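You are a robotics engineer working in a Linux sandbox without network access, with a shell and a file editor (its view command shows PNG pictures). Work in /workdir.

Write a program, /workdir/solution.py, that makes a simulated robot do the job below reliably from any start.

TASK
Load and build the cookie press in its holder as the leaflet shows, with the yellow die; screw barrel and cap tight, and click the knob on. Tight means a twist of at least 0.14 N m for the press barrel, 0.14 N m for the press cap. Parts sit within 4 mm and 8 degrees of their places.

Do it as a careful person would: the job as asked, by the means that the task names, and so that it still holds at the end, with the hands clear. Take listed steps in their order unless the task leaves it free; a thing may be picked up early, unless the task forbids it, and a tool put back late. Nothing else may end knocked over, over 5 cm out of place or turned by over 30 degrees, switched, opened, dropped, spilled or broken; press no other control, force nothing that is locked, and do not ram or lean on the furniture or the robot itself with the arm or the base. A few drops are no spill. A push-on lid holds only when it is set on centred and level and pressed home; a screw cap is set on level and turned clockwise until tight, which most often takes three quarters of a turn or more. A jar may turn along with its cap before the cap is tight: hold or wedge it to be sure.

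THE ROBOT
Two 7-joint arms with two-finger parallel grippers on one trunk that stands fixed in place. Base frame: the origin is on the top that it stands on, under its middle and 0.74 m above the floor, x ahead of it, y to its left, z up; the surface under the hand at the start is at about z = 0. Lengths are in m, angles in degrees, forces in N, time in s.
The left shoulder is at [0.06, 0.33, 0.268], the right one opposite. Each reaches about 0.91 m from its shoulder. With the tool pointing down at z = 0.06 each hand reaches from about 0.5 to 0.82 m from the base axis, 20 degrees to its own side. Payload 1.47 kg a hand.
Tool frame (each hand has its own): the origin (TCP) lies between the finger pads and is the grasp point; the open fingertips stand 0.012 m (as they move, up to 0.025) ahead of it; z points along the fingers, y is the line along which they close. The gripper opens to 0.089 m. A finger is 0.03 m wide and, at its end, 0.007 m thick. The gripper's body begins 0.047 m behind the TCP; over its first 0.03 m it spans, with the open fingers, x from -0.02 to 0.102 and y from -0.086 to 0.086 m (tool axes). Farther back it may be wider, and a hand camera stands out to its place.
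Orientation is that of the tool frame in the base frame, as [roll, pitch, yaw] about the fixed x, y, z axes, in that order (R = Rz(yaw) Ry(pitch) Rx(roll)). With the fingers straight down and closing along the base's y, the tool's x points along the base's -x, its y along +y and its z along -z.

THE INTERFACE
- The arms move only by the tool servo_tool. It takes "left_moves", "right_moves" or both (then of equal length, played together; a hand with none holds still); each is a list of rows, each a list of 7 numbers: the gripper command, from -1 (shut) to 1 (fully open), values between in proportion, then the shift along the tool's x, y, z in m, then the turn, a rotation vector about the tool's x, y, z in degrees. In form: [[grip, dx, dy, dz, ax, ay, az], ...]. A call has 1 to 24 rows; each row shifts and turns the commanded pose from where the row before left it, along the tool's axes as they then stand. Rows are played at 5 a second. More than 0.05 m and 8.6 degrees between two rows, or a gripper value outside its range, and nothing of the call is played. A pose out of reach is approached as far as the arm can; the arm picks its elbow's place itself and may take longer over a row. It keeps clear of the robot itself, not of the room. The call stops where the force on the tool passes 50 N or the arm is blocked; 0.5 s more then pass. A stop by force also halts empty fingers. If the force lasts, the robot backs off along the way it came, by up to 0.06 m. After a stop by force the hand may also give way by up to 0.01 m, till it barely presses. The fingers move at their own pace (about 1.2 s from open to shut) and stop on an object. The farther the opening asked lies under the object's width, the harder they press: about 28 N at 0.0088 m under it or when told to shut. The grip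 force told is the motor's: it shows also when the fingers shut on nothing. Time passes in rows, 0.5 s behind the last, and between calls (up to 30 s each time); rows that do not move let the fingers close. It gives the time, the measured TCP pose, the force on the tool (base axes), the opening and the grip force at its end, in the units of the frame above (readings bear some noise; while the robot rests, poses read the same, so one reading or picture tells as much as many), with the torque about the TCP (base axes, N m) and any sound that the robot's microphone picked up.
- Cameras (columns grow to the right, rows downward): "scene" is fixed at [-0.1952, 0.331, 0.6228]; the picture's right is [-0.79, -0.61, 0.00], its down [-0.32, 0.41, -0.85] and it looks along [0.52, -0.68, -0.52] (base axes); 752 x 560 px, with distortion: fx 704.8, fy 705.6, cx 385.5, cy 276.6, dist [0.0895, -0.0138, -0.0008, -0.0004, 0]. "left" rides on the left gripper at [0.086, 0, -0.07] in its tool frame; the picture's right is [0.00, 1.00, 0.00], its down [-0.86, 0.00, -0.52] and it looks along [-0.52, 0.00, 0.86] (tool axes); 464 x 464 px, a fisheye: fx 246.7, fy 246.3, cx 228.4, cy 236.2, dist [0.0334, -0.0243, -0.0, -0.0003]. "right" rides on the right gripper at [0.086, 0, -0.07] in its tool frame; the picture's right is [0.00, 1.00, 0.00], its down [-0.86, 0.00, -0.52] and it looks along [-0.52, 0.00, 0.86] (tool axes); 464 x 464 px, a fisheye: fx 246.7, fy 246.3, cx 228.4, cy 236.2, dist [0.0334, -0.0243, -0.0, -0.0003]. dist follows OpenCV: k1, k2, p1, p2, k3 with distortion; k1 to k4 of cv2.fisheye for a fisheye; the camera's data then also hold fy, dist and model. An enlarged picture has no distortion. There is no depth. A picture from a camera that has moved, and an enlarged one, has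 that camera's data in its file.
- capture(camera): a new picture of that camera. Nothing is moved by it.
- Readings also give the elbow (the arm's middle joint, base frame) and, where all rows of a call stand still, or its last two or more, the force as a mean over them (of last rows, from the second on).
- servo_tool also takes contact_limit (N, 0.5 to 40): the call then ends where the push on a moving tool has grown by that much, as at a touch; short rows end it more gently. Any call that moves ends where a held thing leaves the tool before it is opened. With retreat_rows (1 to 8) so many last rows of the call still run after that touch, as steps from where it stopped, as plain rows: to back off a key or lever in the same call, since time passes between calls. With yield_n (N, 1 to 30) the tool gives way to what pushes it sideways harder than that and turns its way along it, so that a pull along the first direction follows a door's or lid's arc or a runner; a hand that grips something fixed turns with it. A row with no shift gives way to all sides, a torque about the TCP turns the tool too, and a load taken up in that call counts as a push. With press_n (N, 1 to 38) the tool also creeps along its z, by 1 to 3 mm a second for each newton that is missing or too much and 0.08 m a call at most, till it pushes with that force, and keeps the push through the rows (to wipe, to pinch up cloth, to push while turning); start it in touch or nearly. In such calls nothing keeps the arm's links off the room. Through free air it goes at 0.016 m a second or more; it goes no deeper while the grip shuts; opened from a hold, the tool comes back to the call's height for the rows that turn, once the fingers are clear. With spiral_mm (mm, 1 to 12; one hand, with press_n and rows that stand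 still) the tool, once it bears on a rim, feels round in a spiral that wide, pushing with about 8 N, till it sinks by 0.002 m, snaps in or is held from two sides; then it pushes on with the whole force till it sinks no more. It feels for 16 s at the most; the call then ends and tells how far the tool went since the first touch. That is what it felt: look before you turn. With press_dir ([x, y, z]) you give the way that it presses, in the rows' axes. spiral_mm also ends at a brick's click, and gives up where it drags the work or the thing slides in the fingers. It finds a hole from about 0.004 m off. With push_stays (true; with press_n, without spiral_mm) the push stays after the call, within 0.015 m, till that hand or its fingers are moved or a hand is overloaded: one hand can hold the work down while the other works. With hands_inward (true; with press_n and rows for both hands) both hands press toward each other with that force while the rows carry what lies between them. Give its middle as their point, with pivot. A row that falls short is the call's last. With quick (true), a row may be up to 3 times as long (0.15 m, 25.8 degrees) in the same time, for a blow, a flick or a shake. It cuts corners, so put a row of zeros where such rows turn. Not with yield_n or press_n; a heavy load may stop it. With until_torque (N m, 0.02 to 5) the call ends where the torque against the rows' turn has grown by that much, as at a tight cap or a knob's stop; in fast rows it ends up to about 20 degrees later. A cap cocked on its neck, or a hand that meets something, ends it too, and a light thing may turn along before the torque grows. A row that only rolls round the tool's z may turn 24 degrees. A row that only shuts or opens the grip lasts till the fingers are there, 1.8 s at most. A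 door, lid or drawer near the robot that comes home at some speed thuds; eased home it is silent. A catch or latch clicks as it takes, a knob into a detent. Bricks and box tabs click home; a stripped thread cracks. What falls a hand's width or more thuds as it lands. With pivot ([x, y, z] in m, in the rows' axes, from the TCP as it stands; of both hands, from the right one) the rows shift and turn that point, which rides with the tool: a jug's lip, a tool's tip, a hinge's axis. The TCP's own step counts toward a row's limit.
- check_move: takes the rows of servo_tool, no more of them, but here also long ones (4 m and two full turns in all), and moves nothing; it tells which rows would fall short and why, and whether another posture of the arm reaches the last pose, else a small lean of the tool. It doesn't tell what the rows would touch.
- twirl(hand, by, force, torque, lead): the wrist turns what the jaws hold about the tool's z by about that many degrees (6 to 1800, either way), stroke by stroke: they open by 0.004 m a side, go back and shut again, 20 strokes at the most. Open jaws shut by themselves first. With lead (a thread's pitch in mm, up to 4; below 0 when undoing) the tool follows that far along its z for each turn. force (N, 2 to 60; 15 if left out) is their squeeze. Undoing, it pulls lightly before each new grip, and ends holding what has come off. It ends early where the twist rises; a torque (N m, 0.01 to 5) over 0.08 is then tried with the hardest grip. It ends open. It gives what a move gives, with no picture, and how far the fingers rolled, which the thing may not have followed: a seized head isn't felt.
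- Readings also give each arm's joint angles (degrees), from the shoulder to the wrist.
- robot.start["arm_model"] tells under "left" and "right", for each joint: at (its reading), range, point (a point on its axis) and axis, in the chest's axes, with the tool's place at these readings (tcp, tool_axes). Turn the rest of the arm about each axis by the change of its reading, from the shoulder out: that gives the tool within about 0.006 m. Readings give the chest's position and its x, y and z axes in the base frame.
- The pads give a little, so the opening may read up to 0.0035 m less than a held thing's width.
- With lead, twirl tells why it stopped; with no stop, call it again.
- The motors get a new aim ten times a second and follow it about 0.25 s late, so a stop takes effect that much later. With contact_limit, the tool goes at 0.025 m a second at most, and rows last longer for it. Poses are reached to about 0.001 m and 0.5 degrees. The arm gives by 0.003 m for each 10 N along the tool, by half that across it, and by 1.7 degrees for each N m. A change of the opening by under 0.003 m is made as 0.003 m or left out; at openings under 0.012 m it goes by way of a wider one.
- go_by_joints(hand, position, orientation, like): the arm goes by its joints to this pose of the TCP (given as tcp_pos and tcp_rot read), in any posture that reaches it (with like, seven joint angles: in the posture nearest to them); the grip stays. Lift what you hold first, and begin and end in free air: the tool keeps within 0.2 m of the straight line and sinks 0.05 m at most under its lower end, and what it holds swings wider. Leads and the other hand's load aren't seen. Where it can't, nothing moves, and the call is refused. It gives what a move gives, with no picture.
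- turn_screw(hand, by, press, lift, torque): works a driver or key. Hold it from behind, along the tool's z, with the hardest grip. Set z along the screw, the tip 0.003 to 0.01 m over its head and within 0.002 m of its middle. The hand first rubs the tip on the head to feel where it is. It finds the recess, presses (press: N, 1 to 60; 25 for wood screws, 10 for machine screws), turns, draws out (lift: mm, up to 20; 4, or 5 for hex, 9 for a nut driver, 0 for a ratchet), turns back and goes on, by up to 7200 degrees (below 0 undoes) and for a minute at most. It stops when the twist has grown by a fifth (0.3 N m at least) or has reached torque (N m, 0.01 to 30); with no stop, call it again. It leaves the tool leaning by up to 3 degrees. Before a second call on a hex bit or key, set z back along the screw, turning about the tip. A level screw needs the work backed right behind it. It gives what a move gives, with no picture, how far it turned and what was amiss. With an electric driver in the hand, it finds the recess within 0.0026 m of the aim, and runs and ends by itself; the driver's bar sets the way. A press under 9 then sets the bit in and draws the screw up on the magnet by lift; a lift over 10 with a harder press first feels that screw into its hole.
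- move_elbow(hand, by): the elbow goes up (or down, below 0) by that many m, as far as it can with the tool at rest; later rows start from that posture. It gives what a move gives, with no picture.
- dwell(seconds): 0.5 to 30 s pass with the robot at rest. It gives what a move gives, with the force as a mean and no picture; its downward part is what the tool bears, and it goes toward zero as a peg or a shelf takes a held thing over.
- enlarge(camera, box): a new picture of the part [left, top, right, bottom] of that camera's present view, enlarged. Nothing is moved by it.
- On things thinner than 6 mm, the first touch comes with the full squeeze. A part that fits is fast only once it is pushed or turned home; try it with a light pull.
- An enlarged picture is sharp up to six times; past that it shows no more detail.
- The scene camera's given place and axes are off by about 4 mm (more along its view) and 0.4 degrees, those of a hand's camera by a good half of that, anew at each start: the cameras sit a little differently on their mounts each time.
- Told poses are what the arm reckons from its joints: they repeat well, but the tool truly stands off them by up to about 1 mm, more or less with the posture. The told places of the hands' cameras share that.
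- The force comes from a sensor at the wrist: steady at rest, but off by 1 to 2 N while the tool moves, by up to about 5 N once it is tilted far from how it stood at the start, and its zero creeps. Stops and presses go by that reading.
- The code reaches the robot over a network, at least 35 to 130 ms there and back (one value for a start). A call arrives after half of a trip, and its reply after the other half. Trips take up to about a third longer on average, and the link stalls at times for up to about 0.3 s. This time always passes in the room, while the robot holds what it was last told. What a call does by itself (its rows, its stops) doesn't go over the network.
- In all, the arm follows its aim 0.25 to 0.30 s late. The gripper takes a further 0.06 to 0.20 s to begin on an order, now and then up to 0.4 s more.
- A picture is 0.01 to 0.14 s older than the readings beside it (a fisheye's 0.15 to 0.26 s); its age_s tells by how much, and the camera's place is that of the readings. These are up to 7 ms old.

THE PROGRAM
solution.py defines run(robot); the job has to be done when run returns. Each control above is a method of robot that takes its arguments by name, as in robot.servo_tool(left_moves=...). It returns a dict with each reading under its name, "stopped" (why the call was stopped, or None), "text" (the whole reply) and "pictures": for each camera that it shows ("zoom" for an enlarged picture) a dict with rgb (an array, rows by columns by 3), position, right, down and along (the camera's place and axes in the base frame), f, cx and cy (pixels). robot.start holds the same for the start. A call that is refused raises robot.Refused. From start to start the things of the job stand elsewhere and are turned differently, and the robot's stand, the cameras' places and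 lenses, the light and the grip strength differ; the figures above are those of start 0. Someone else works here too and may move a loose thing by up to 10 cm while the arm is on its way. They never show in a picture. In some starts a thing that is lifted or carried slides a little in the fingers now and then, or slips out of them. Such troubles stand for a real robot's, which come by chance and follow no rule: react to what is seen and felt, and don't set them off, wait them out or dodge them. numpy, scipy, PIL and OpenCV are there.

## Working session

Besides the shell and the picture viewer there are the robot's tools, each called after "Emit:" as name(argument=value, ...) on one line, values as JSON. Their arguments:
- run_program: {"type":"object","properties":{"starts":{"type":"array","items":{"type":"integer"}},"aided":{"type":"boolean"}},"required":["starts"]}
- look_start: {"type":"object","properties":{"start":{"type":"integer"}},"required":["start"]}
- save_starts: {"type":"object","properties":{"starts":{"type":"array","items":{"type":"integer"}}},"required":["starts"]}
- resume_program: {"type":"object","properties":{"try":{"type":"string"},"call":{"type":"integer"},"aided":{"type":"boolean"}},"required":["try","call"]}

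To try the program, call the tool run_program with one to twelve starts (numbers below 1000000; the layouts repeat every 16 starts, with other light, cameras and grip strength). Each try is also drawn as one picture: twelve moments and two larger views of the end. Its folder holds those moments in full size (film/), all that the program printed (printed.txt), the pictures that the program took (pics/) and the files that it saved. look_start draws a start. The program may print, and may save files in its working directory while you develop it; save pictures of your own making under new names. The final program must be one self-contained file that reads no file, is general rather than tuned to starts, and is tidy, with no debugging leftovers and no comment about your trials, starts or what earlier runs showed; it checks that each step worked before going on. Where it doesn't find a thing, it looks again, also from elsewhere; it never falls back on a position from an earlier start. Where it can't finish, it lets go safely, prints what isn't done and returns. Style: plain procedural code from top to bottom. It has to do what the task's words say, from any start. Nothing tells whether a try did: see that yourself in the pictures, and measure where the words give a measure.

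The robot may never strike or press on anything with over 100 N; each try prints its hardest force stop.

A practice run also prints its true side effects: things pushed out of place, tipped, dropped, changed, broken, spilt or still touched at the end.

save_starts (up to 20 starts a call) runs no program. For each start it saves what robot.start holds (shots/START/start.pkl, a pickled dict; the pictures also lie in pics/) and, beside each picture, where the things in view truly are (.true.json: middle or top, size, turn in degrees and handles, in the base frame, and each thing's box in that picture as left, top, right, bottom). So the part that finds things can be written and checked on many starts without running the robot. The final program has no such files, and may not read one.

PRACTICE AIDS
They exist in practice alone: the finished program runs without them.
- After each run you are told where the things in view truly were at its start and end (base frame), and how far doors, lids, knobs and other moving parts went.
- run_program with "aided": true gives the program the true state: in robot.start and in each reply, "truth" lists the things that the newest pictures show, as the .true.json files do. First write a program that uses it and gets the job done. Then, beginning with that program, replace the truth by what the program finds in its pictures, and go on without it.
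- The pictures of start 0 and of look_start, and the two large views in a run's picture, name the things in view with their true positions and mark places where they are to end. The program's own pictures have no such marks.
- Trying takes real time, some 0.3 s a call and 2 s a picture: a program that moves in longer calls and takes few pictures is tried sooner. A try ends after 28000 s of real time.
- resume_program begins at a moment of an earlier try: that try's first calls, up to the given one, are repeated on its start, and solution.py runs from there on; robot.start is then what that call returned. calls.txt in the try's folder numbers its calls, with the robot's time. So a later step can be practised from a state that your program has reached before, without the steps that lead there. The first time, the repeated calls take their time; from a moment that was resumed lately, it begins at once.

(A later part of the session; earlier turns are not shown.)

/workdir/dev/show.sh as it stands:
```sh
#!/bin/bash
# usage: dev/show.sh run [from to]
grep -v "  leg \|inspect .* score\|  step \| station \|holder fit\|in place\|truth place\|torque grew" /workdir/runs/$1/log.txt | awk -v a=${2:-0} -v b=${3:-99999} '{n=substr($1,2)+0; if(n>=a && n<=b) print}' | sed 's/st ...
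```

View /workdir/runs/041_start31/film.png

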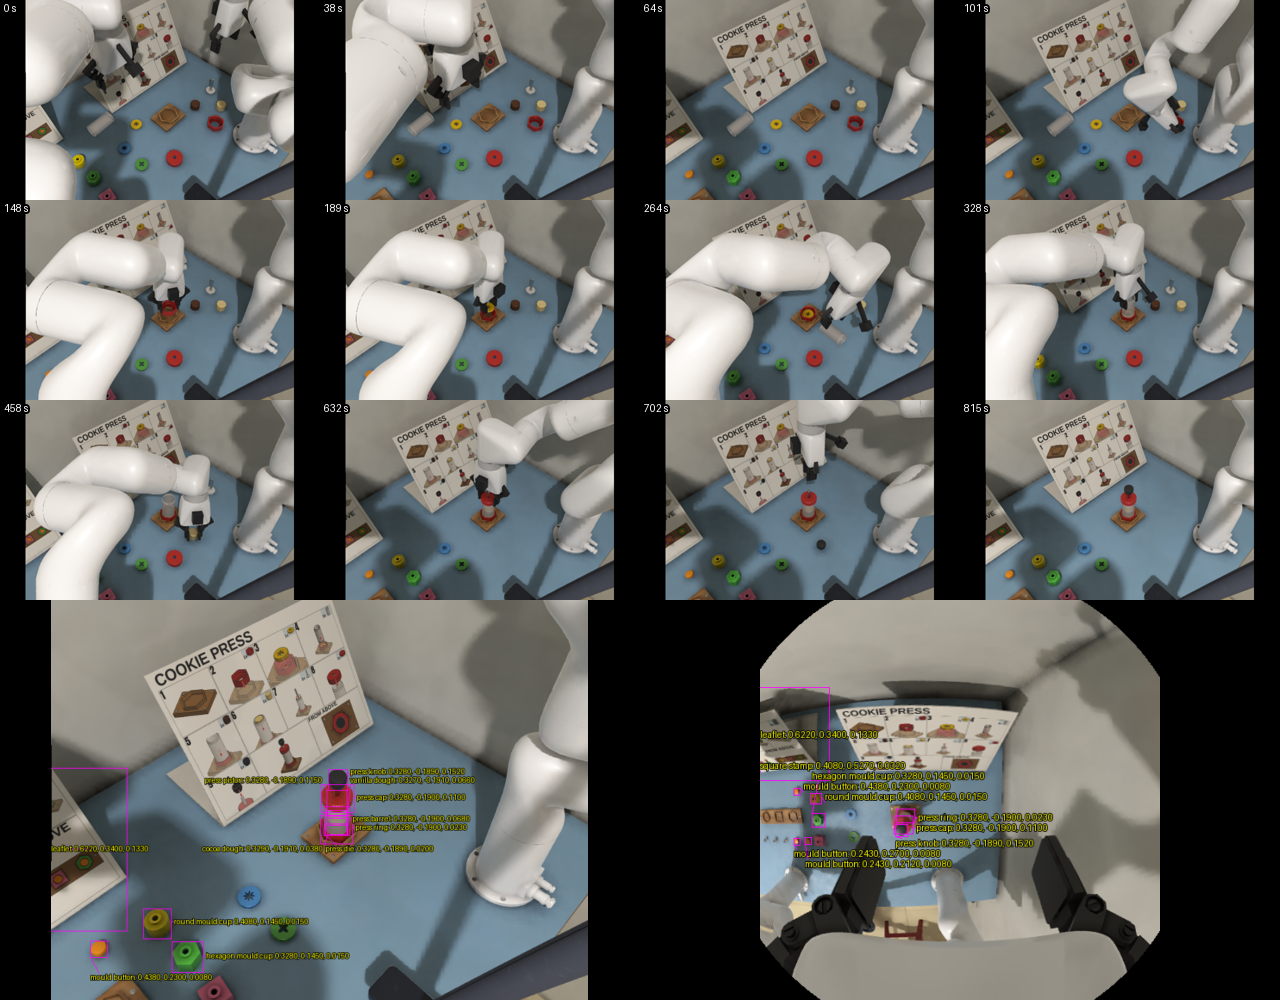

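```bash
cd /workdir/runs; for r in 041_start15 041_start31 037_start5 037_start7 037_start14 037_start15; do echo $r; ls -l --time-style=full-iso $r/s*.pkl $r/film.png $r/calls.txt| awk '{print substr($7,1,8), $9}' | sed -n '1,3p;$p' | tr '\n' ' '; echo; done; nproc; uptime; du -sh /workdir/runs; df -h /workdir | tail -1
```

```text
041_start15
00:00:00 041_start15/calls.txt 00:00:00 041_start15/film.png 05:14:41 041_start15/s049_ring.pkl 05:31:37 041_start15/s448_knob.pkl 
041_start31
00:00:00 041_start31/calls.txt 00:00:00 041_start31/film.png 05:14:44 041_start31/s049_ring.pkl 05:32:01 041_start31/s445_knob.pkl 
037_start5
00:00:00 037_start5/calls.txt 00:00:00 037_start5/film.png 03:59:52 037_start5/s050_ring.pkl 04:20:01 037_start5/s577_knob.pkl 
037_start7
00:00:00 037_start7/calls.txt 00:00:00 037_start7/film.png 03:59:54 037_start7/s050_ring.pkl 04:16:08 037_start7/s460_knob.pkl 
037_start14
00:00:00 037_start14/calls.txt 00:00:00 037_start14/film.png 04:00:00 037_start14/s052_ring.pkl 04:15:56 037_start14/s461_knob.pkl 
037_start15
00:00:00 037_start15/calls.txt 00:00:00 037_start15/film.png 03:59:47 037_start15/s049_ring.pkl 04:21:16 037_start15/s788_knob.pkl 
2
 05:39:30 up 11:46,  0 users,  load average: 0.00, 0.02, 0.06
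2.7G	/workdir/runs
/dev/vda        252G  4.1G   78G   6% /
```

Emit:
run_program(starts=[100,101,102,103,104,105,106,107,108,109,110,112], aided=false)

```text
start 100: the program ran to its end; ended at 793 s after 542 calls; force stops 0; side effects: none; picture: runs/042_start100/film.png
truly, at the start (base frame, m): press ring middle [0.206, -0.125, 0.011], turned -94.0 degrees; press die middle [0.295, -0.284, 0.004], turned 19.0 degrees; cocoa dough middle [0.419, -0.391, 0.014], turned 144.0 degrees; vanilla dough middle [0.316, -0.374, 0.014], turned -115.0 degrees; press piston middle [0.418, -0.159, 0.035], turned 175.0 degrees; press barrel middle [0.424, 0.078, 0.022], turned 172.0 degrees; press cap middle [0.09, -0.22, 0.008], turned 94.0 degrees; press knob middle [0.319, -0.066, 0.012], turned -6.0 degrees; leaflet middle [0.602, -0.214, 0.133], turned -86.0 degrees; press die middle [0.343, 0.01, 0.004], turned -90.0 degrees; round mould cup middle [0.408, 0.145, 0.015], turned -90.0 degrees; hexagon mould cup middle [0.328, 0.145, 0.015], turned -106.0 degrees; press die middle [0.258, 0.01, 0.004], turned -90.0 degrees; mould button middle [0.438, 0.23, 0.008], turned -90.0 degrees; square mould cup middle [0.248, 0.153, 0.015], turned -98.0 degrees; mould button middle [0.243, 0.212, 0.008], turned -90.0 degrees
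truly, at the end (base frame, m): press ring middle [0.328, -0.19, 0.023], turned -32.0 degrees; press die middle [0.328, -0.19, 0.02], turned 108.0 degrees; cocoa dough middle [0.327, -0.189, 0.038], turned -152.0 degrees; vanilla dough middle [0.328, -0.188, 0.066], turned -87.0 degrees; press piston middle [0.327, -0.19, 0.115], turned 174.0 degrees; press barrel middle [0.328, -0.19, 0.069], turned -5.0 degrees; press cap middle [0.328, -0.19, 0.111], turned -164.0 degrees; press knob middle [0.327, -0.19, 0.152], turned -21.0 degrees; leaflet middle [0.622, 0.34, 0.133], turned -90.0 degrees; mould button middle [0.438, 0.23, 0.008], turned -90.0 degrees; mould spring middle [0.243, 0.33, 0.01], turned -90.0 degrees; mould button middle [0.243, 0.27, 0.008], turned -90.0 degrees; round mould cup middle [0.408, 0.145, 0.015], turned -90.0 degrees; hexagon mould cup middle [0.328, 0.145, 0.015], turned -106.0 degrees; mould button middle [0.243, 0.212, 0.008], turned -90.0 degrees; square stamp middle [0.408, 0.527, 0.032], turned -81.0 degrees
The barrel's thread doesn't take; turning it end for end
The press is built.

start 101: the program ran to its end; ended at 785 s after 531 calls; force stops 0; side effects: none; picture: runs/042_start101/film.png
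truly, at the start (base frame, m): press ring middle [0.189, -0.07, 0.011], turned -123.0 degrees; press die middle [0.181, -0.31, 0.004], turned 64.0 degrees; cocoa dough middle [0.458, -0.259, 0.014], turned 133.0 degrees; vanilla dough middle [0.279, -0.399, 0.014], turned -164.0 degrees; press piston middle [0.452, -0.331, 0.035], turned -34.0 degrees; press barrel middle [0.301, -0.072, 0.022], turned 72.0 degrees; press cap middle [0.358, -0.43, 0.008], turned -169.0 degrees; press knob middle [0.441, -0.038, 0.012], turned -160.0 degrees; leaflet middle [0.603, -0.192, 0.133], turned -90.0 degrees; press die middle [0.343, 0.01, 0.004], turned -90.0 degrees; round mould cup middle [0.408, 0.145, 0.015], turned -90.0 degrees; hexagon mould cup middle [0.328, 0.145, 0.015], turned -106.0 degrees; press die middle [0.258, 0.01, 0.004], turned -90.0 degrees; mould button middle [0.438, 0.23, 0.008], turned -90.0 degrees; square mould cup middle [0.248, 0.153, 0.015], turned -98.0 degrees; mould button middle [0.243, 0.212, 0.008], turned -90.0 degrees
truly, at the end (base frame, m): press ring middle [0.328, -0.19, 0.023], turned 28.0 degrees; press die middle [0.327, -0.19, 0.02], turned 9.0 degrees; cocoa dough middle [0.326, -0.189, 0.038], turned -177.0 degrees; vanilla dough middle [0.328, -0.188, 0.066], turned -137.0 degrees; press piston middle [0.328, -0.19, 0.115], turned -37.0 degrees; press barrel middle [0.328, -0.19, 0.068], turned -56.0 degrees; press cap middle [0.328, -0.19, 0.11], turned -126.0 degrees; press knob middle [0.328, -0.19, 0.152], turned 160.0 degrees; leaflet middle [0.622, 0.34, 0.133], turned -90.0 degrees; mould button middle [0.438, 0.23, 0.008], turned -90.0 degrees; mould spring middle [0.243, 0.33, 0.01], turned -90.0 degrees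; mould button middle [0.243, 0.27, 0.008], turned -90.0 degrees; round mould cup middle [0.408, 0.145, 0.015], turned -90.0 degrees; hexagon mould cup middle [0.328, 0.145, 0.015], turned -106.0 degrees; mould button middle [0.243, 0.212, 0.008], turned -90.0 degrees; square stamp middle [0.408, 0.527, 0.032], turned -81.0 degrees
Missed the die
Looking for the die
The press is built.

start 102: the program ran to its end; ended at 1344 s after 874 calls; force stops 0; side effects: none; picture: runs/042_start102/film.png
truly, at the start (base frame, m): press ring middle [0.376, 0.081, 0.011], turned -56.0 degrees; press die middle [0.246, -0.017, 0.004], turned 32.0 degrees; cocoa dough middle [0.141, -0.128, 0.014], turned 84.0 degrees; vanilla dough middle [0.275, -0.44, 0.014], turned -123.0 degrees; press piston middle [0.357, -0.309, 0.035], turned 135.0 degrees; press barrel middle [0.393, -0.225, 0.022], turned -149.0 degrees; press cap middle [0.405, -0.127, 0.008], turned 128.0 degrees; press knob middle [0.337, 0.0, 0.012], turned 51.0 degrees; leaflet middle [0.572, -0.14, 0.133], turned -90.0 degrees; press die middle [0.293, 0.06, 0.004], turned -90.0 degrees; round mould cup middle [0.358, 0.195, 0.015], turned -90.0 degrees; press die middle [0.208, 0.06, 0.004], turned -90.0 degrees; hexagon mould cup middle [0.278, 0.195, 0.015], turned -106.0 degrees; mould button middle [0.388, 0.28, 0.008], turned -90.0 degrees; square mould cup middle [0.198, 0.203, 0.015], turned -98.0 degrees
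truly, at the end (base frame, m): press ring middle [0.278, -0.14, 0.023], turned 87.0 degrees; press die middle [0.278, -0.14, 0.02], turned -115.0 degrees; cocoa dough middle [0.277, -0.141, 0.038], turned -155.0 degrees; vanilla dough middle [0.276, -0.14, 0.066], turned 115.0 degrees; press piston middle [0.278, -0.14, 0.115], turned 145.0 degrees; press barrel middle [0.278, -0.14, 0.069], turned 12.0 degrees; press cap middle [0.278, -0.14, 0.111], turned 118.0 degrees; press knob middle [0.468, -0.377, 0.016], turned -180.0 degrees; leaflet middle [0.572, 0.39, 0.133], turned -90.0 degrees; mould button middle [0.388, 0.28, 0.008], turned -90.0 degrees; round mould cup middle [0.358, 0.195, 0.015], turned -90.0 degrees; hexagon mould cup middle [0.278, 0.195, 0.015], turned -106.0 degrees; mould button middle [0.193, 0.32, 0.008], turned -90.0 degrees; mould spring middle [0.193, 0.38, 0.01], turned -90.0 degrees; mould button middle [0.193, 0.262, 0.008], turned -90.0 degrees; square mould cup middle [0.198, 0.203, 0.015], turned -98.0 degrees
The barrel's thread doesn't take; turning it end for end
The knob has slipped out
Looking for the knob
Looking for the knob
Looking for the knob
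Looking for the knob
Looking for the knob
Looking for the knob
Looking for the knob
Looking for the knob
Looking for the knob
Looking for the knob
Looking for the knob
Looking for the knob
Looking for the knob
Looking for the knob
Looking for the knob
Looking for the knob
Not fitted: knob

start 103: the program ran to its end; ended at 924 s after 616 calls; force stops 0; side effects: none; picture: runs/042_start103/film.png
truly, at the start (base frame, m): press ring middle [0.113, -0.016, 0.011], turned 45.0 degrees; press die middle [0.111, -0.196, 0.004], turned 34.0 degrees; cocoa dough middle [0.473, -0.043, 0.014], turned 165.0 degrees; vanilla dough middle [0.388, -0.301, 0.014], turned 178.0 degrees; press piston middle [0.362, -0.363, 0.035], turned -39.0 degrees; press barrel middle [0.246, -0.18, 0.022], turned 63.0 degrees; press cap middle [0.28, -0.353, 0.008], turned -155.0 degrees; press knob middle [0.208, -0.363, 0.012], turned -77.0 degrees; leaflet middle [0.621, -0.163, 0.133], turned -90.0 degrees; press die middle [0.343, 0.01, 0.004], turned -90.0 degrees; round mould cup middle [0.408, 0.145, 0.015], turned -90.0 degrees; hexagon mould cup middle [0.328, 0.145, 0.015], turned -106.0 degrees; press die middle [0.258, 0.01, 0.004], turned -90.0 degrees; mould button middle [0.438, 0.23, 0.008], turned -90.0 degrees; square mould cup middle [0.248, 0.153, 0.015], turned -98.0 degrees; mould button middle [0.243, 0.212, 0.008], turned -90.0 degrees
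truly, at the end (base frame, m): press ring middle [0.328, -0.19, 0.023], turned -152.0 degrees; press die middle [0.328, -0.19, 0.02], turned 91.0 degrees; cocoa dough middle [0.328, -0.189, 0.038], turned -173.0 degrees; vanilla dough middle [0.329, -0.188, 0.066], turned -90.0 degrees; press piston middle [0.328, -0.189, 0.115], turned 51.0 degrees; press barrel middle [0.328, -0.19, 0.069], turned 73.0 degrees; press cap middle [0.328, -0.19, 0.111], turned -80.0 degrees; press knob middle [0.328, -0.189, 0.152], turned -49.0 degrees; leaflet middle [0.622, 0.34, 0.133], turned -90.0 degrees; mould button middle [0.438, 0.23, 0.008], turned -90.0 degrees; mould spring middle [0.243, 0.33, 0.01], turned -90.0 degrees; mould button middle [0.243, 0.27, 0.008], turned -90.0 degrees; round mould cup middle [0.408, 0.145, 0.015], turned -90.0 degrees; hexagon mould cup middle [0.328, 0.145, 0.015], turned -106.0 degrees; mould button middle [0.243, 0.212, 0.008], turned -90.0 degrees; square stamp middle [0.408, 0.527, 0.032], turned -81.0 degrees
Missed the cocoa
Looking for the cocoa
The press is built.

start 104: the program ran to its end; ended at 898 s after 600 calls; force stops 0; side effects: none; picture: runs/042_start104/film.png
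truly, at the start (base frame, m): press ring middle [0.135, -0.089, 0.011], turned 139.0 degrees; press die middle [0.331, -0.189, 0.004], turned -52.0 degrees; cocoa dough middle [0.366, -0.119, 0.014], turned 126.0 degrees; vanilla dough middle [0.247, -0.048, 0.014], turned 165.0 degrees; press piston middle [0.212, -0.297, 0.035], turned -79.0 degrees; press barrel middle [0.34, 0.064, 0.022], turned 100.0 degrees; press cap middle [0.029, -0.125, 0.008], turned 84.0 degrees; press knob middle [0.285, -0.489, 0.012], turned 4.0 degrees; leaflet middle [0.524, -0.185, 0.133], turned -90.0 degrees; round mould cup middle [0.308, 0.145, 0.015], turned -90.0 degrees; press die middle [0.243, 0.01, 0.004], turned -90.0 degrees; mould button middle [0.338, 0.23, 0.008], turned -90.0 degrees; hexagon mould cup middle [0.228, 0.145, 0.015], turned -106.0 degrees; press die middle [0.158, 0.01, 0.004], turned -90.0 degrees; leaflet middle [0.522, 0.34, 0.133], turned -90.0 degrees; square mould cup middle [0.148, 0.153, 0.015], turned -98.0 degrees
truly, at the end (base frame, m): press ring middle [0.229, -0.19, 0.023], turned -150.0 degrees; press die middle [0.229, -0.19, 0.02], turned 88.0 degrees; cocoa dough middle [0.229, -0.188, 0.038], turned 62.0 degrees; vanilla dough middle [0.23, -0.19, 0.066], turned 115.0 degrees; press piston middle [0.229, -0.189, 0.115], turned -127.0 degrees; press barrel middle [0.229, -0.19, 0.068], turned -171.0 degrees; press cap middle [0.229, -0.19, 0.11], turned 68.0 degrees; press knob middle [0.229, -0.189, 0.152], turned 34.0 degrees; leaflet middle [0.522, 0.34, 0.133], turned -90.0 degrees; mould button middle [0.338, 0.23, 0.008], turned -90.0 degrees; round mould cup middle [0.308, 0.145, 0.015], turned -90.0 degrees; square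 stamp middle [0.308, 0.527, 0.032], turned -81.0 degrees; hexagon mould cup middle [0.228, 0.145, 0.015], turned -106.0 degrees; mould button middle [0.143, 0.27, 0.008], turned -90.0 degrees; round stamp middle [0.228, 0.535, 0.032], turned -90.0 degrees; mould button middle [0.143, 0.212, 0.008], turned -90.0 degrees
The barrel's thread doesn't take; turning it end for end
The press is built.

start 105: the program ran to its end; ended at 1023 s after 705 calls; force stops 0; side effects: none; picture: runs/042_start105/film.png
truly, at the start (base frame, m): press ring middle [0.434, 0.063, 0.011], turned -132.0 degrees; press die middle [0.411, -0.203, 0.004], turned 7.0 degrees; cocoa dough middle [0.443, -0.288, 0.014], turned 126.0 degrees; vanilla dough middle [0.242, -0.164, 0.014], turned 93.0 degrees; press piston middle [0.295, -0.368, 0.035], turned -111.0 degrees; press barrel middle [0.433, -0.04, 0.044], turned -90.0 degrees; press cap middle [0.255, -0.092, 0.008], turned -177.0 degrees; press knob middle [0.339, -0.298, 0.012], turned -153.0 degrees; leaflet middle [0.603, -0.125, 0.133], turned -94.0 degrees; press die middle [0.343, 0.01, 0.004], turned -90.0 degrees; round mould cup middle [0.408, 0.145, 0.015], turned -90.0 degrees; hexagon mould cup middle [0.328, 0.145, 0.015], turned -106.0 degrees; press die middle [0.258, 0.01, 0.004], turned -90.0 degrees; mould button middle [0.438, 0.23, 0.008], turned -90.0 degrees; square mould cup middle [0.248, 0.153, 0.015], turned -98.0 degrees; mould button middle [0.243, 0.212, 0.008], turned -90.0 degrees
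truly, at the end (base frame, m): press ring middle [0.328, -0.189, 0.023], turned 90.0 degrees; press die middle [0.328, -0.189, 0.02], turned 154.0 degrees; cocoa dough middle [0.327, -0.189, 0.038], turned -35.0 degrees; vanilla dough middle [0.328, -0.191, 0.066], turned 113.0 degrees; press piston middle [0.328, -0.189, 0.115], turned -71.0 degrees; press barrel middle [0.328, -0.189, 0.069], turned 114.0 degrees; press cap middle [0.328, -0.189, 0.111], turned 155.0 degrees; press knob middle [0.328, -0.189, 0.152], turned 1.0 degrees; leaflet middle [0.622, 0.34, 0.133], turned -90.0 degrees; mould button middle [0.438, 0.23, 0.008], turned -90.0 degrees; mould spring middle [0.243, 0.33, 0.01], turned -90.0 degrees; mould button middle [0.243, 0.27, 0.008], turned -90.0 degrees; round mould cup middle [0.408, 0.145, 0.015], turned -90.0 degrees; hexagon mould cup middle [0.328, 0.145, 0.015], turned -106.0 degrees; mould button middle [0.243, 0.212, 0.008], turned -90.0 degrees; square stamp middle [0.408, 0.527, 0.032], turned -81.0 degrees
The ring has slipped out
Looking for the ring
Looking for the ring
Looking for the ring
The die has slipped out
Looking for the die
Looking for the vanilla
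Missed the knob
Looking for the knob
The press is built.

start 106: the program ran to its end; ended at 749 s after 474 calls; force stops 0; side effects: none; picture: runs/042_start106/film.png
truly, at the start (base frame, m): press ring middle [0.145, -0.05, 0.011], turned -62.0 degrees; press die middle [0.063, -0.176, 0.004], turned -164.0 degrees; cocoa dough middle [0.081, 0.084, 0.014], turned 72.0 degrees; vanilla dough middle [0.367, -0.186, 0.014], turned -169.0 degrees; press piston middle [0.358, -0.273, 0.035], turned -68.0 degrees; press barrel middle [0.341, 0.042, 0.022], turned -24.0 degrees; press cap middle [0.31, -0.413, 0.008], turned -80.0 degrees; press knob middle [0.265, -0.231, 0.012], turned 99.0 degrees; leaflet middle [0.525, -0.162, 0.133], turned -90.0 degrees; press die middle [0.243, 0.06, 0.004], turned -90.0 degrees; round mould cup middle [0.308, 0.195, 0.015], turned -90.0 degrees; hexagon mould cup middle [0.228, 0.195, 0.015], turned -106.0 degrees; press die middle [0.158, 0.06, 0.004], turned -90.0 degrees; mould button middle [0.338, 0.28, 0.008], turned -90.0 degrees
truly, at the end (base frame, m): press ring middle [0.228, -0.14, 0.023], turned -92.0 degrees; press die middle [0.228, -0.14, 0.02], turned 64.0 degrees; cocoa dough middle [0.228, -0.14, 0.038], turned -170.0 degrees; vanilla dough middle [0.228, -0.14, 0.066], turned -171.0 degrees; press piston middle [0.229, -0.139, 0.115], turned -53.0 degrees; press barrel middle [0.228, -0.14, 0.069], turned 13.0 degrees; press cap middle [0.228, -0.14, 0.111], turned -50.0 degrees; press knob middle [0.229, -0.139, 0.152], turned 82.0 degrees; leaflet middle [0.522, 0.39, 0.133], turned -90.0 degrees; mould button middle [0.338, 0.28, 0.008], turned -90.0 degrees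; round mould cup middle [0.308, 0.195, 0.015], turned -90.0 degrees; hexagon mould cup middle [0.228, 0.195, 0.015], turned -106.0 degrees; mould button middle [0.143, 0.32, 0.008], turned -90.0 degrees; mould button middle [0.143, 0.262, 0.008], turned -90.0 degrees; square stamp middle [0.308, 0.577, 0.032], turned -81.0 degrees; square mould cup middle [0.148, 0.203, 0.015], turned -98.0 degrees
The press is built.

start 107: the program ran to its end; ended at 890 s after 616 calls; force stops 0; side effects: none; picture: runs/042_start107/film.png
truly, at the start (base frame, m): press ring middle [0.173, -0.149, 0.011], turned 8.0 degrees; press die middle [0.264, -0.085, 0.004], turned 157.0 degrees; cocoa dough middle [0.392, -0.148, 0.014], turned -108.0 degrees; vanilla dough middle [0.189, -0.282, 0.014], turned 43.0 degrees; press piston middle [0.273, -0.374, 0.035], turned 162.0 degrees; press barrel middle [0.387, 0.01, 0.022], turned 158.0 degrees; press cap middle [0.417, -0.274, 0.008], turned -145.0 degrees; press knob middle [0.188, -0.356, 0.012], turned -52.0 degrees; leaflet middle [0.576, -0.161, 0.133], turned -90.0 degrees; press die middle [0.293, 0.01, 0.004], turned -90.0 degrees; round mould cup middle [0.358, 0.145, 0.015], turned -90.0 degrees; hexagon mould cup middle [0.278, 0.145, 0.015], turned -106.0 degrees; press die middle [0.208, 0.01, 0.004], turned -90.0 degrees; mould button middle [0.388, 0.23, 0.008], turned -90.0 degrees
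truly, at the end (base frame, m): press ring middle [0.278, -0.189, 0.023], turned -151.0 degrees; press die middle [0.278, -0.19, 0.02], turned 50.0 degrees; cocoa dough middle [0.278, -0.189, 0.038], turned -121.0 degrees; vanilla dough middle [0.278, -0.191, 0.066], turned 133.0 degrees; press piston middle [0.278, -0.189, 0.115], turned 176.0 degrees; press barrel middle [0.278, -0.189, 0.069], turned 134.0 degrees; press cap middle [0.278, -0.189, 0.111], turned -128.0 degrees; press knob middle [0.278, -0.189, 0.152], turned -21.0 degrees; leaflet middle [0.572, 0.34, 0.133], turned -90.0 degrees; mould button middle [0.388, 0.23, 0.008], turned -90.0 degrees; round mould cup middle [0.358, 0.145, 0.015], turned -90.0 degrees; mould spring middle [0.193, 0.33, 0.01], turned -90.0 degrees; square stamp middle [0.358, 0.527, 0.032], turned -81.0 degrees; mould button middle [0.193, 0.27, 0.008], turned -90.0 degrees; hexagon mould cup middle [0.278, 0.145, 0.015], turned -106.0 degrees; round stamp middle [0.278, 0.535, 0.032], turned -90.0 degrees
Missed the ring
Looking for the ring
The barrel's thread doesn't take; turning it end for end
The press is built.

start 108: the program ran to its end; ended at 781 s after 507 calls; force stops 0; side effects: none; picture: runs/042_start108/film.png
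truly, at the start (base frame, m): press ring middle [0.187, -0.106, 0.011], turned 106.0 degrees; press die middle [0.228, -0.207, 0.004], turned 31.0 degrees; cocoa dough middle [0.261, -0.121, 0.014], turned 48.0 degrees; vanilla dough middle [0.35, -0.334, 0.014], turned 153.0 degrees; press piston middle [0.19, -0.297, 0.035], turned -140.0 degrees; press barrel middle [0.424, -0.29, 0.022], turned -109.0 degrees; press cap middle [0.457, -0.15, 0.008], turned 162.0 degrees; press knob middle [0.32, -0.468, 0.012], turned 90.0 degrees; leaflet middle [0.622, -0.19, 0.133], turned -90.0 degrees; press die middle [0.343, 0.01, 0.004], turned -90.0 degrees; round mould cup middle [0.408, 0.145, 0.015], turned -90.0 degrees; press die middle [0.258, 0.01, 0.004], turned -90.0 degrees; hexagon mould cup middle [0.328, 0.145, 0.015], turned -106.0 degrees; mould button middle [0.438, 0.23, 0.008], turned -90.0 degrees; square mould cup middle [0.248, 0.153, 0.015], turned -98.0 degrees; mould button middle [0.243, 0.212, 0.008], turned -90.0 degrees
truly, at the end (base frame, m): press ring middle [0.328, -0.19, 0.023], turned 148.0 degrees; press die middle [0.327, -0.19, 0.02], turned 73.0 degrees; cocoa dough middle [0.329, -0.189, 0.038], turned -138.0 degrees; vanilla dough middle [0.328, -0.188, 0.066], turned 153.0 degrees; press piston middle [0.327, -0.189, 0.115], turned -125.0 degrees; press barrel middle [0.328, -0.19, 0.068], turned -72.0 degrees; press cap middle [0.328, -0.19, 0.11], turned 178.0 degrees; press knob middle [0.327, -0.189, 0.152], turned -46.0 degrees; leaflet middle [0.622, 0.34, 0.133], turned -90.0 degrees; mould button middle [0.438, 0.23, 0.008], turned -90.0 degrees; mould button middle [0.243, 0.27, 0.008], turned -90.0 degrees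; round mould cup middle [0.408, 0.145, 0.015], turned -90.0 degrees; hexagon mould cup middle [0.328, 0.145, 0.015], turned -106.0 degrees; mould button middle [0.243, 0.212, 0.008], turned -90.0 degrees; square stamp middle [0.408, 0.527, 0.032], turned -81.0 degrees; round stamp middle [0.328, 0.535, 0.032], turned -90.0 degrees
The barrel's thread doesn't take; turning it end for end
The press is built.

start 109: the program ran to its end; ended at 794 s after 512 calls; force stops 0; side effects: none; picture: runs/042_start109/film.png
truly, at the start (base frame, m): press ring middle [0.226, -0.184, 0.011], turned -114.0 degrees; press die middle [0.389, -0.341, 0.004], turned 28.0 degrees; cocoa dough middle [0.38, -0.086, 0.014], turned 154.0 degrees; vanilla dough middle [0.196, -0.423, 0.014], turned -13.0 degrees; press piston middle [0.239, -0.065, 0.035], turned -86.0 degrees; press barrel middle [0.447, -0.216, 0.022], turned 6.0 degrees; press cap middle [0.396, -0.43, 0.008], turned -58.0 degrees; press knob middle [0.288, -0.323, 0.012], turned 175.0 degrees; press die middle [0.343, 0.01, 0.004], turned -90.0 degrees; round mould cup middle [0.408, 0.145, 0.015], turned -90.0 degrees; leaflet middle [0.622, -0.19, 0.133], turned -90.0 degrees; hexagon mould cup middle [0.328, 0.145, 0.015], turned -106.0 degrees; press die middle [0.258, 0.01, 0.004], turned -90.0 degrees; mould button middle [0.438, 0.23, 0.008], turned -90.0 degrees; square mould cup middle [0.248, 0.153, 0.015], turned -98.0 degrees; mould button middle [0.243, 0.212, 0.008], turned -90.0 degrees
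truly, at the end (base frame, m): press ring middle [0.328, -0.19, 0.023], turned -152.0 degrees; press die middle [0.328, -0.19, 0.02], turned 25.0 degrees; cocoa dough middle [0.329, -0.19, 0.038], turned 142.0 degrees; vanilla dough middle [0.327, -0.189, 0.066], turned 110.0 degrees; press piston middle [0.328, -0.189, 0.115], turned -90.0 degrees; press barrel middle [0.328, -0.19, 0.069], turned 8.0 degrees; press cap middle [0.328, -0.19, 0.111], turned 87.0 degrees; press knob middle [0.328, -0.189, 0.152], turned -166.0 degrees; leaflet middle [0.622, 0.34, 0.133], turned -90.0 degrees; mould button middle [0.438, 0.23, 0.008], turned -90.0 degrees; mould button middle [0.243, 0.27, 0.008], turned -90.0 degrees; round mould cup middle [0.408, 0.145, 0.015], turned -90.0 degrees; hexagon mould cup middle [0.328, 0.145, 0.015], turned -106.0 degrees; mould button middle [0.243, 0.212, 0.008], turned -90.0 degrees; square stamp middle [0.408, 0.527, 0.032], turned -81.0 degrees; round stamp middle [0.328, 0.535, 0.032], turned -90.0 degrees
The cap has slipped out
Looking for the cap
The press is built.

start 110: the program ran to its end; ended at 834 s after 533 calls; force stops 0; side effects: none; picture: runs/042_start110/film.png
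truly, at the start (base frame, m): press ring middle [0.19, -0.165, 0.011], turned 70.0 degrees; press die middle [0.365, -0.217, 0.004], turned -175.0 degrees; cocoa dough middle [0.395, -0.296, 0.014], turned -109.0 degrees; vanilla dough middle [0.209, -0.412, 0.014], turned -9.0 degrees; press piston middle [0.368, -0.004, 0.035], turned -54.0 degrees; press barrel middle [0.342, -0.09, 0.022], turned 93.0 degrees; press cap middle [0.326, -0.378, 0.008], turned -27.0 degrees; press knob middle [0.161, -0.083, 0.012], turned -115.0 degrees; leaflet middle [0.572, -0.14, 0.133], turned -90.0 degrees; press die middle [0.293, 0.06, 0.004], turned -90.0 degrees; press die middle [0.208, 0.06, 0.004], turned -90.0 degrees; round mould cup middle [0.358, 0.195, 0.015], turned -90.0 degrees; hexagon mould cup middle [0.278, 0.195, 0.015], turned -106.0 degrees
truly, at the end (base frame, m): press ring middle [0.278, -0.14, 0.023], turned -92.0 degrees; press die middle [0.278, -0.14, 0.02], turned 137.0 degrees; cocoa dough middle [0.277, -0.138, 0.038], turned -60.0 degrees; vanilla dough middle [0.279, -0.139, 0.066], turned 69.0 degrees; press piston middle [0.278, -0.139, 0.115], turned -99.0 degrees; press barrel middle [0.278, -0.14, 0.069], turned -32.0 degrees; press cap middle [0.278, -0.14, 0.111], turned 18.0 degrees; press knob middle [0.278, -0.139, 0.152], turned -160.0 degrees; leaflet middle [0.572, 0.39, 0.133], turned -90.0 degrees; mould button middle [0.388, 0.28, 0.008], turned -90.0 degrees; round mould cup middle [0.358, 0.195, 0.015], turned -90.0 degrees; hexagon mould cup middle [0.278, 0.195, 0.015], turned -106.0 degrees; mould button middle [0.193, 0.32, 0.008], turned -90.0 degrees; mould button middle [0.193, 0.262, 0.008], turned -90.0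 degrees; square mould cup middle [0.198, 0.203, 0.015], turned -98.0 degrees; square stamp middle [0.358, 0.577, 0.032], turned -81.0 degrees
The barrel's thread doesn't take; turning it end for end
The press is built.

start 112: the program ran to its end; ended at 772 s after 497 calls; force stops 0; side effects: none; picture: runs/042_start112/film.png
truly, at the start (base frame, m): press ring middle [0.185, -0.293, 0.011], turned -126.0 degrees; press die middle [0.368, -0.064, 0.004], turned 123.0 degrees; cocoa dough middle [0.19, -0.15, 0.014], turned -85.0 degrees; vanilla dough middle [0.412, -0.24, 0.014], turned -43.0 degrees; press piston middle [0.399, -0.316, 0.035], turned -55.0 degrees; press barrel middle [0.457, 0.0, 0.022], turned 82.0 degrees; press cap middle [0.436, -0.16, 0.008], turned 4.0 degrees; press knob middle [0.142, -0.44, 0.012], turned -118.0 degrees; press die middle [0.343, 0.01, 0.004], turned -90.0 degrees; press die middle [0.258, 0.01, 0.004], turned -90.0 degrees; round mould cup middle [0.408, 0.145, 0.015], turned -90.0 degrees; hexagon mould cup middle [0.328, 0.145, 0.015], turned -106.0 degrees; leaflet middle [0.625, -0.188, 0.133], turned -90.0 degrees; square mould cup middle [0.248, 0.153, 0.015], turned -98.0 degrees; mould button middle [0.438, 0.23, 0.008], turned -90.0 degrees; mould button middle [0.243, 0.212, 0.008], turned -90.0 degrees
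truly, at the end (base frame, m): press ring middle [0.328, -0.19, 0.023], turned -31.0 degrees; press die middle [0.328, -0.19, 0.02], turned 61.0 degrees; cocoa dough middle [0.33, -0.189, 0.038], turned -39.0 degrees; vanilla dough middle [0.33, -0.19, 0.066], turned -45.0 degrees; press piston middle [0.329, -0.19, 0.115], turned -26.0 degrees; press barrel middle [0.328, -0.19, 0.069], turned 59.0 degrees; press cap middle [0.328, -0.19, 0.111], turned 4.0 degrees; press knob middle [0.329, -0.19, 0.152], turned 62.0 degrees; leaflet middle [0.622, 0.34, 0.133], turned -90.0 degrees; mould button middle [0.438, 0.23, 0.008], turned -90.0 degrees; mould spring middle [0.243, 0.33, 0.01], turned -90.0 degrees; mould button middle [0.243, 0.27, 0.008], turned -90.0 degrees; round mould cup middle [0.408, 0.145, 0.015], turned -90.0 degrees; hexagon mould cup middle [0.328, 0.145, 0.015], turned -106.0 degrees; mould button middle [0.243, 0.212, 0.008], turned -90.0 degrees; square stamp middle [0.408, 0.527, 0.032], turned -81.0 degrees
The press is built.
```

```bash
cd /workdir; grep -n "====" runs/042_start102/log.txt; W=200 dev/show.sh 042_start102 455 640 | uniq -f1; ls runs/042_start102/pics | tail -80 | head -40 | tr '\n' ' '
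```

```text
6:[52] ==== ring 82.9
13:[87] ==== die 137.1
20:[120] ==== barrel 185.5
32:[153] ==== barrel 245.0
40:[162] ==== barrel 259.0
64:[234] ==== cocoa 380.7
70:[259] ==== vanilla 417.5
80:[314] ==== piston 494.2
87:[348] ==== cap 544.5
109:[425] ==== knob 659.3
122:[525] ==== knob 809.3
129:[604] ==== knob 929.6
137:[685] ==== knob 1049.8
144:[764] ==== knob 1171.9
151:[842] ==== knob 1287.9
154:[868] ==== knob 1328.7
155:[868] ==== knob 1328.7
[472] things 
[472] PRINT Looking for the knob
[498] things 
[498] PRINT Looking for the knob
[525] things 
[525] ==== knob 809.3
[525] PRINT Looking for the knob
[551] things 
[551] PRINT Looking for the knob
[578] things 
[578] PRINT Looking for the knob
[604] things 
[604] ==== knob 929.6
[604] PRINT Looking for the knob
[630] things 
[630] PRINT Looking for the knob
800_left.json 800_left.png 802_left.json 802_left.png 804_left.json 804_left.png 806_left.json 806_left.png 817_right.json 817_right.png 819_right.json 819_right.png 821_right.json 821_right.png 823_right.json 823_right.png 827_right.json 827_right.png 829_right.json 829_right.png 831_right.json 831_right.png 833_right.json 833_right.png 844_left.json 844_left.png 846_left.json 846_left.png 848_left.json 848_left.png 850_left.json 850_left.png 855_left.json 855_left.png 857_left.json 857_left.png 859_left.json 859_left.png 861_left.json 861_left.png 
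```

View /workdir/runs/042_start102/film.png

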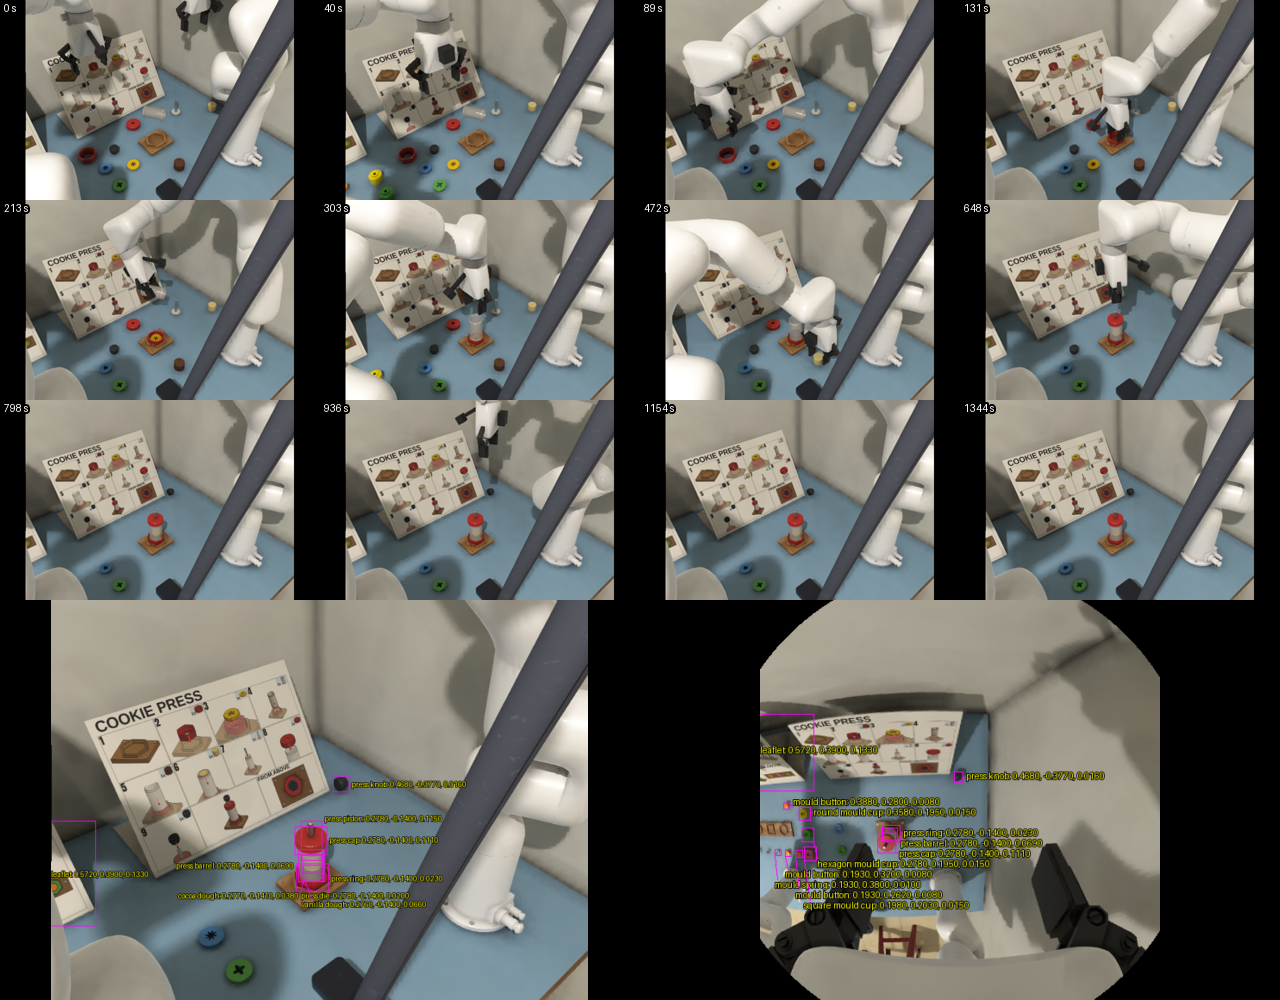

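```bash
cd /workdir; W=200 dev/show.sh 042_start102 420 475 | uniq -f1; cat dev/t14.py; cat dev/util.py; cat dev/truth.py
```

```text
[420] felt cap 0.3 r [0.2774, -0.1394, 0.144] yaw -114.4 F [-0.3, 0.2, 1.0] Tz 0.01 w 0.0301 0.0 STOP20 
[425] ==== knob 659.3
[425] pick knob right lean -0 [ 50.  -0.  -0. 134.   0.  46. 140.]
[439] gripped r [0.3362, 0.0002, 0.0292] yaw -90.2 F [0.0, 0.1, 0.1] Tz 0.01 w 0.0316 28.0  
[443] HEARD thud
[443] STOPPED go_by_joints stopped (right hand): the held thing left the tool; the commanded pose is now the measured one
[446] PRINT The knob has slipped out
[446] PRINT Looking for the knob
[472] things 
[472] PRINT Looking for the knob
exec(open('/workdir/dev/truth.py').read())
def replay(run, ckpt, files):
    fake(int(run.split('start')[1]) % 16)
    S.update(pickle.load(open(f'/workdir/runs/{run}/{ckpt}', 'rb'))); S['now'] = dict(S['now'])
    out = []
    for f in files:
        h = 'left' if '_left' in f else 'right'; pic = load(f); v = corrected(pic, np.zeros(6))
        R = v['axes'] @ S['lens'][h]['axes'].T; p = v['eye'] - R @ S['lens'][h]['eye']
        _, q = postures(h, p, R[None], [0] if h == 'left' else [25, 0, 50])
        S['now'][h + '_joint angles'] = q[0]; S['now'][OTHER[h] + '_joint angles'] = PARKED[OTHER[h]]; S['now'][h + '_width'] = 0.089
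        out.append(hand_view(h, pic))
    return out
def debug(*a): print(*a)
if __name__ == '__main__':
    run = '033_start7'
    fs = sorted([f for f in glob.glob(f'/workdir/runs/{run}/pics/*.png') if ('_left' in f or '_right' in f)], key=lambda f: int(f.split('/')[-1].split('_')[0]))
    fs = [f for f in fs if int(f.split('/')[-1].split('_')[0]) > 250]
    views = replay(run, 's218_barrel.pkl', fs[:8])
    read_table(views)
    print([(round(s, 2), n, np.round(middle_of(n, p) * 1000), p[1][2, 2]) for s, n, p in S['ranked']])
    pose = on_table('barrel', np.array([0.195, -0.233, 0]), np.eye(3))
    print([overlap(v, 'barrel', pose) for v in views], match(views, 'barrel', pose))
    ims = []
    for v in views:
        c = project(v, middle_of('barrel', pose)).astype(int)
        a = v['rgb'][:, :, ::-1].copy(); b = np.dstack([v['table'] * 200, v['hazy'] * 255, v['hazy'] * 255 + (1 - v['clear']) * 100]).clip(0, 255).astype(np.uint8)
        ims += [cv2.resize(cv2.getRectSubPix(x, (90, 90), tuple(map(float, c))), (270, 270), interpolation=cv2.INTER_NEAREST) for x in (a, b)]
    g = np.nan_to_num(votes(views, 'hazy'))[110:170, 230:290]
    ims.append(cv2.resize(np.dstack([g * 255, g * 255, (g > 0.4) * 255]).astype(np.uint8), (270, 270), interpolation=cv2.INTER_NEAREST))
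    tile(ims, 6, 'v/a.png')
import json,glob
def load(f):
    c=json.load(open(f.replace('.png','.json')))
    for k in ('position','right','down','along','dist'):
        if k in c: c[k]=np.array(c[k],float)
    c['rgb']=cv2.imread(f)[:,:,::-1].copy()
    return c
def tile(ims,nc,out):
    ims=list(ims)
    h=max(i.shape[0] for i in ims); w=max(i.shape[1] for i in ims)
    ims=[cv2.copyMakeBorder(i,0,h-i.shape[0],0,w-i.shape[1],0) for i in ims]
    while len(ims)%nc: ims.append(ims[0]*0)
    cv2.imwrite(out,np.vstack([np.hstack(ims[i:i+nc]) for i in range(0,len(ims),nc)]))
def draw_body(im,view,body,pose,col=(0,255,0),sc=1):
    _,px,n=outline(view,[body@pose[1].T+pose[0]])
    for u in px[::2]: cv2.circle(im,tuple(np.round((u+0.5)*sc*8-4).astype(int)),4,col,-1,cv2.LINE_AA,3)
import pickle,json,glob,sys,time
np.set_printoptions(precision=4,suppress=True,linewidth=170)
exec(open('/workdir/dev/util.py').read())
class Fake: pass
def truth_of(i):
    T={}
    for cam in ['scene','left','right']:
        for t in json.load(open(f'/workdir/shots/{i%16}/pics/000_{cam}.true.json'))['things']:
            T[(t['name'],tuple(t['centre']))]=t
    T=list(T.values()); out={}
    dies=[t for t in T if t['name']=='press die' and t['yaw']==-90 and t['tilt']==0]
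    blue=max(dies,key=lambda t:t['centre'][0])
    for t in T:
        n=t['name'].replace('press ','').replace(' dough','')
        if t in dies: n='blue' if t is blue else 'green'
        if n=='leaflet' and t['centre'][1]>0.1: n='leaflet2'
        while n in out: n+='_'
        out[n]=t
    sh=np.array(blue['centre'][:2])-[0.343,0.01]
    return out,sh
def fake(i):
    r=Fake(); r.start=pickle.load(open(f'/workdir/shots/{i}/start.pkl','rb'))
    S.clear(); S['robot']=r; S['now']=dict(r.start); S['arm']={h:learn_arm(h) for h in HANDS}
    return r
def survey_views(n,run=None):
    d=run or glob.glob(f'/workdir/runs/01[56]_start{n}')[0]
    fs=[f for f in sorted(glob.glob(d+'/pics/*.png')) if ('_left' in f or '_right' in f) and '/000_' not in f][:8]
    return [dict(corrected(load(f),np.zeros(6)),hand='left' if '_left' in f else 'right') for f in fs]
SURV=[16,17,18,19,20,21,22,23,24,25,26,27,30,31]
def truth_all(n):
    T,sh=truth_of(n)
    if 'knob' not in T: T['knob']=dict(centre=[0.118,-0.424,0.012],yaw=62.,size=[.032,.032,.024])
    T['holder']=dict(centre=[0.3285+sh[0],-0.19+sh[1],0.01],yaw=0.)
    return T,sh
def survey_fake(n):
    fake(n%16); S['offset']={h:np.zeros(6) for h in HANDS}; out=[]
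    d=glob.glob(f'/workdir/runs/01[56]_start{n}')[0]
    fs=[f for f in sorted(glob.glob(d+'/pics/*.png')) if ('_left' in f or '_right' in f) and '/000_' not in f][:8]
    Q=[[-30,-54,25,139,20,92,j] for j in (-164,-104,-14,76)]+[[59,-14,0,116,0,78,j] for j in (-111,-31,59,149)]
    S['lens']={h:learn_lens(h) for h in HANDS}
    for f,q in zip(fs,Q):
        h='left' if '_left' in f else 'right'; pic=load(f); v=corrected(pic,np.zeros(6))
        R=v['axes']@S['lens'][h]['axes'].T; p=v['eye']-R@S['lens'][h]['eye']
        q,_=inverse(h,p,R[None],[q]); S['now'][h+'_joint angles']=q[0]; S['now'][OTHER[h]+'_joint angles']=PARKED[OTHER[h]]
        out.append(hand_view(h,pic))
    S['table']={h:table_colour([v for v in out if v['hand']==h]) for h in HANDS}
    return [mark_colours(v) for v in out]
def label_image(v):
    im=np.full(v['rgb'].shape,(90,0,90),np.uint8)
    for c,col in dict(table=(200,160,120),light=(255,255,255),dark=(0,0,0),red=(0,0,255),brown=(20,70,130),cream=(160,230,255),yellow=(0,220,220)).items(): im[v[c]>0]=col
    im[v['clear']==0]=im[v['clear']==0]//2+np.array([0,100,0],np.uint8)
    return im
```

```bash
cd /workdir; W=200 dev/show.sh 042_start105 0 260 | uniq -f1 | grep -v stroke; W=200 dev/show.sh 042_start102 150 175 | uniq -f1
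```

```text
[98] things cap 254 -92 1; barrel 432 -40 1; die 409 -202 1; piston 292 -367 1; cocoa 441 -287 1; knob 336 -296 1; ring 434 65 1; vanilla 240 -165 1;
[98] ==== ring 153.8
[98] pick ring right lean -0 [ 47.  19.  -0. 107.   0.  53.  -1.]
[113] gripped r [0.4322, 0.0631, 0.0332] yaw 48.5 F [0.5, 0.3, 0.0] Tz -0.01 w 0.054 27.1  
[119] HEARD thud
[120] STOPPED servo_tool STOP1held thing left the tool; the commanded pose is now the measured one
[120] PRINT The ring has slipped out
[120] ==== ring 185.6
[120] PRINT Looking for the ring
[145] things cap 254 -92 1; barrel 432 -40 1; die 409 -202 1; piston 292 -367 1; cocoa 441 -287 1; knob 336 -296 1; vanilla 240 -165 1;
[145] PRINT Looking for the ring
[171] things cap 254 -92 1; barrel 432 -40 1; die 409 -202 1; piston 292 -367 1; cocoa 441 -287 1; knob 336 -296 1; vanilla 240 -165 1;
[171] PRINT Looking for the ring
[196] things cap 254 -92 1; barrel 432 -40 1; die 409 -202 1; piston 292 -367 1; cocoa 441 -287 1; knob 336 -296 1; vanilla 240 -165 1;
[203] felt ring -0.2 l [0.3262, -0.1895, 0.0572] yaw 29.9 F [-0.3, -0.1, 0.5] Tz 0.02 w 0.0441 0.0 STOP19 
[207] ==== die 306.1
[207] pick die left lean -0 [57. 38. -0. 80.  0. 63. 57.]
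[221] gripped l [0.409, -0.2032, 0.0271] yaw -0.1 F [-0.1, 0.1, -0.1] Tz 0.01 w 0.0407 27.5  
[222] HEARD thud
[222] STOPPED servo_tool STOP5held thing left the tool; the commanded pose is now the measured one
[223] PRINT The die has slipped out
[223] ==== die 326.0
[223] PRINT Looking for the die
[248] things cap 254 -92 1; barrel 432 -40 1; piston 292 -367 1; cocoa 441 -287 1; knob 336 -296 1; vanilla 240 -165 1; die 408 -204 1;
[248] pick die right lean -0 [ 20. -11.  -0. 146.   0.  45.  20.]
[151] set down 0.4 r [0.2763, -0.2713, 0.0339] yaw 159.9 F [0.3, -0.6, 0.1] Tz -0.04 w 0.0453 26.9 STOP15 
[153] ==== barrel 245.0
[153] pick barrel left lean 30 [ 52.  31.  31. 100. -57.  50. -86.]
[162] ==== barrel 259.0
[162] pick barrel left lean 30 [ 52.  31.  31.  99. -57.  51. -85.]
```

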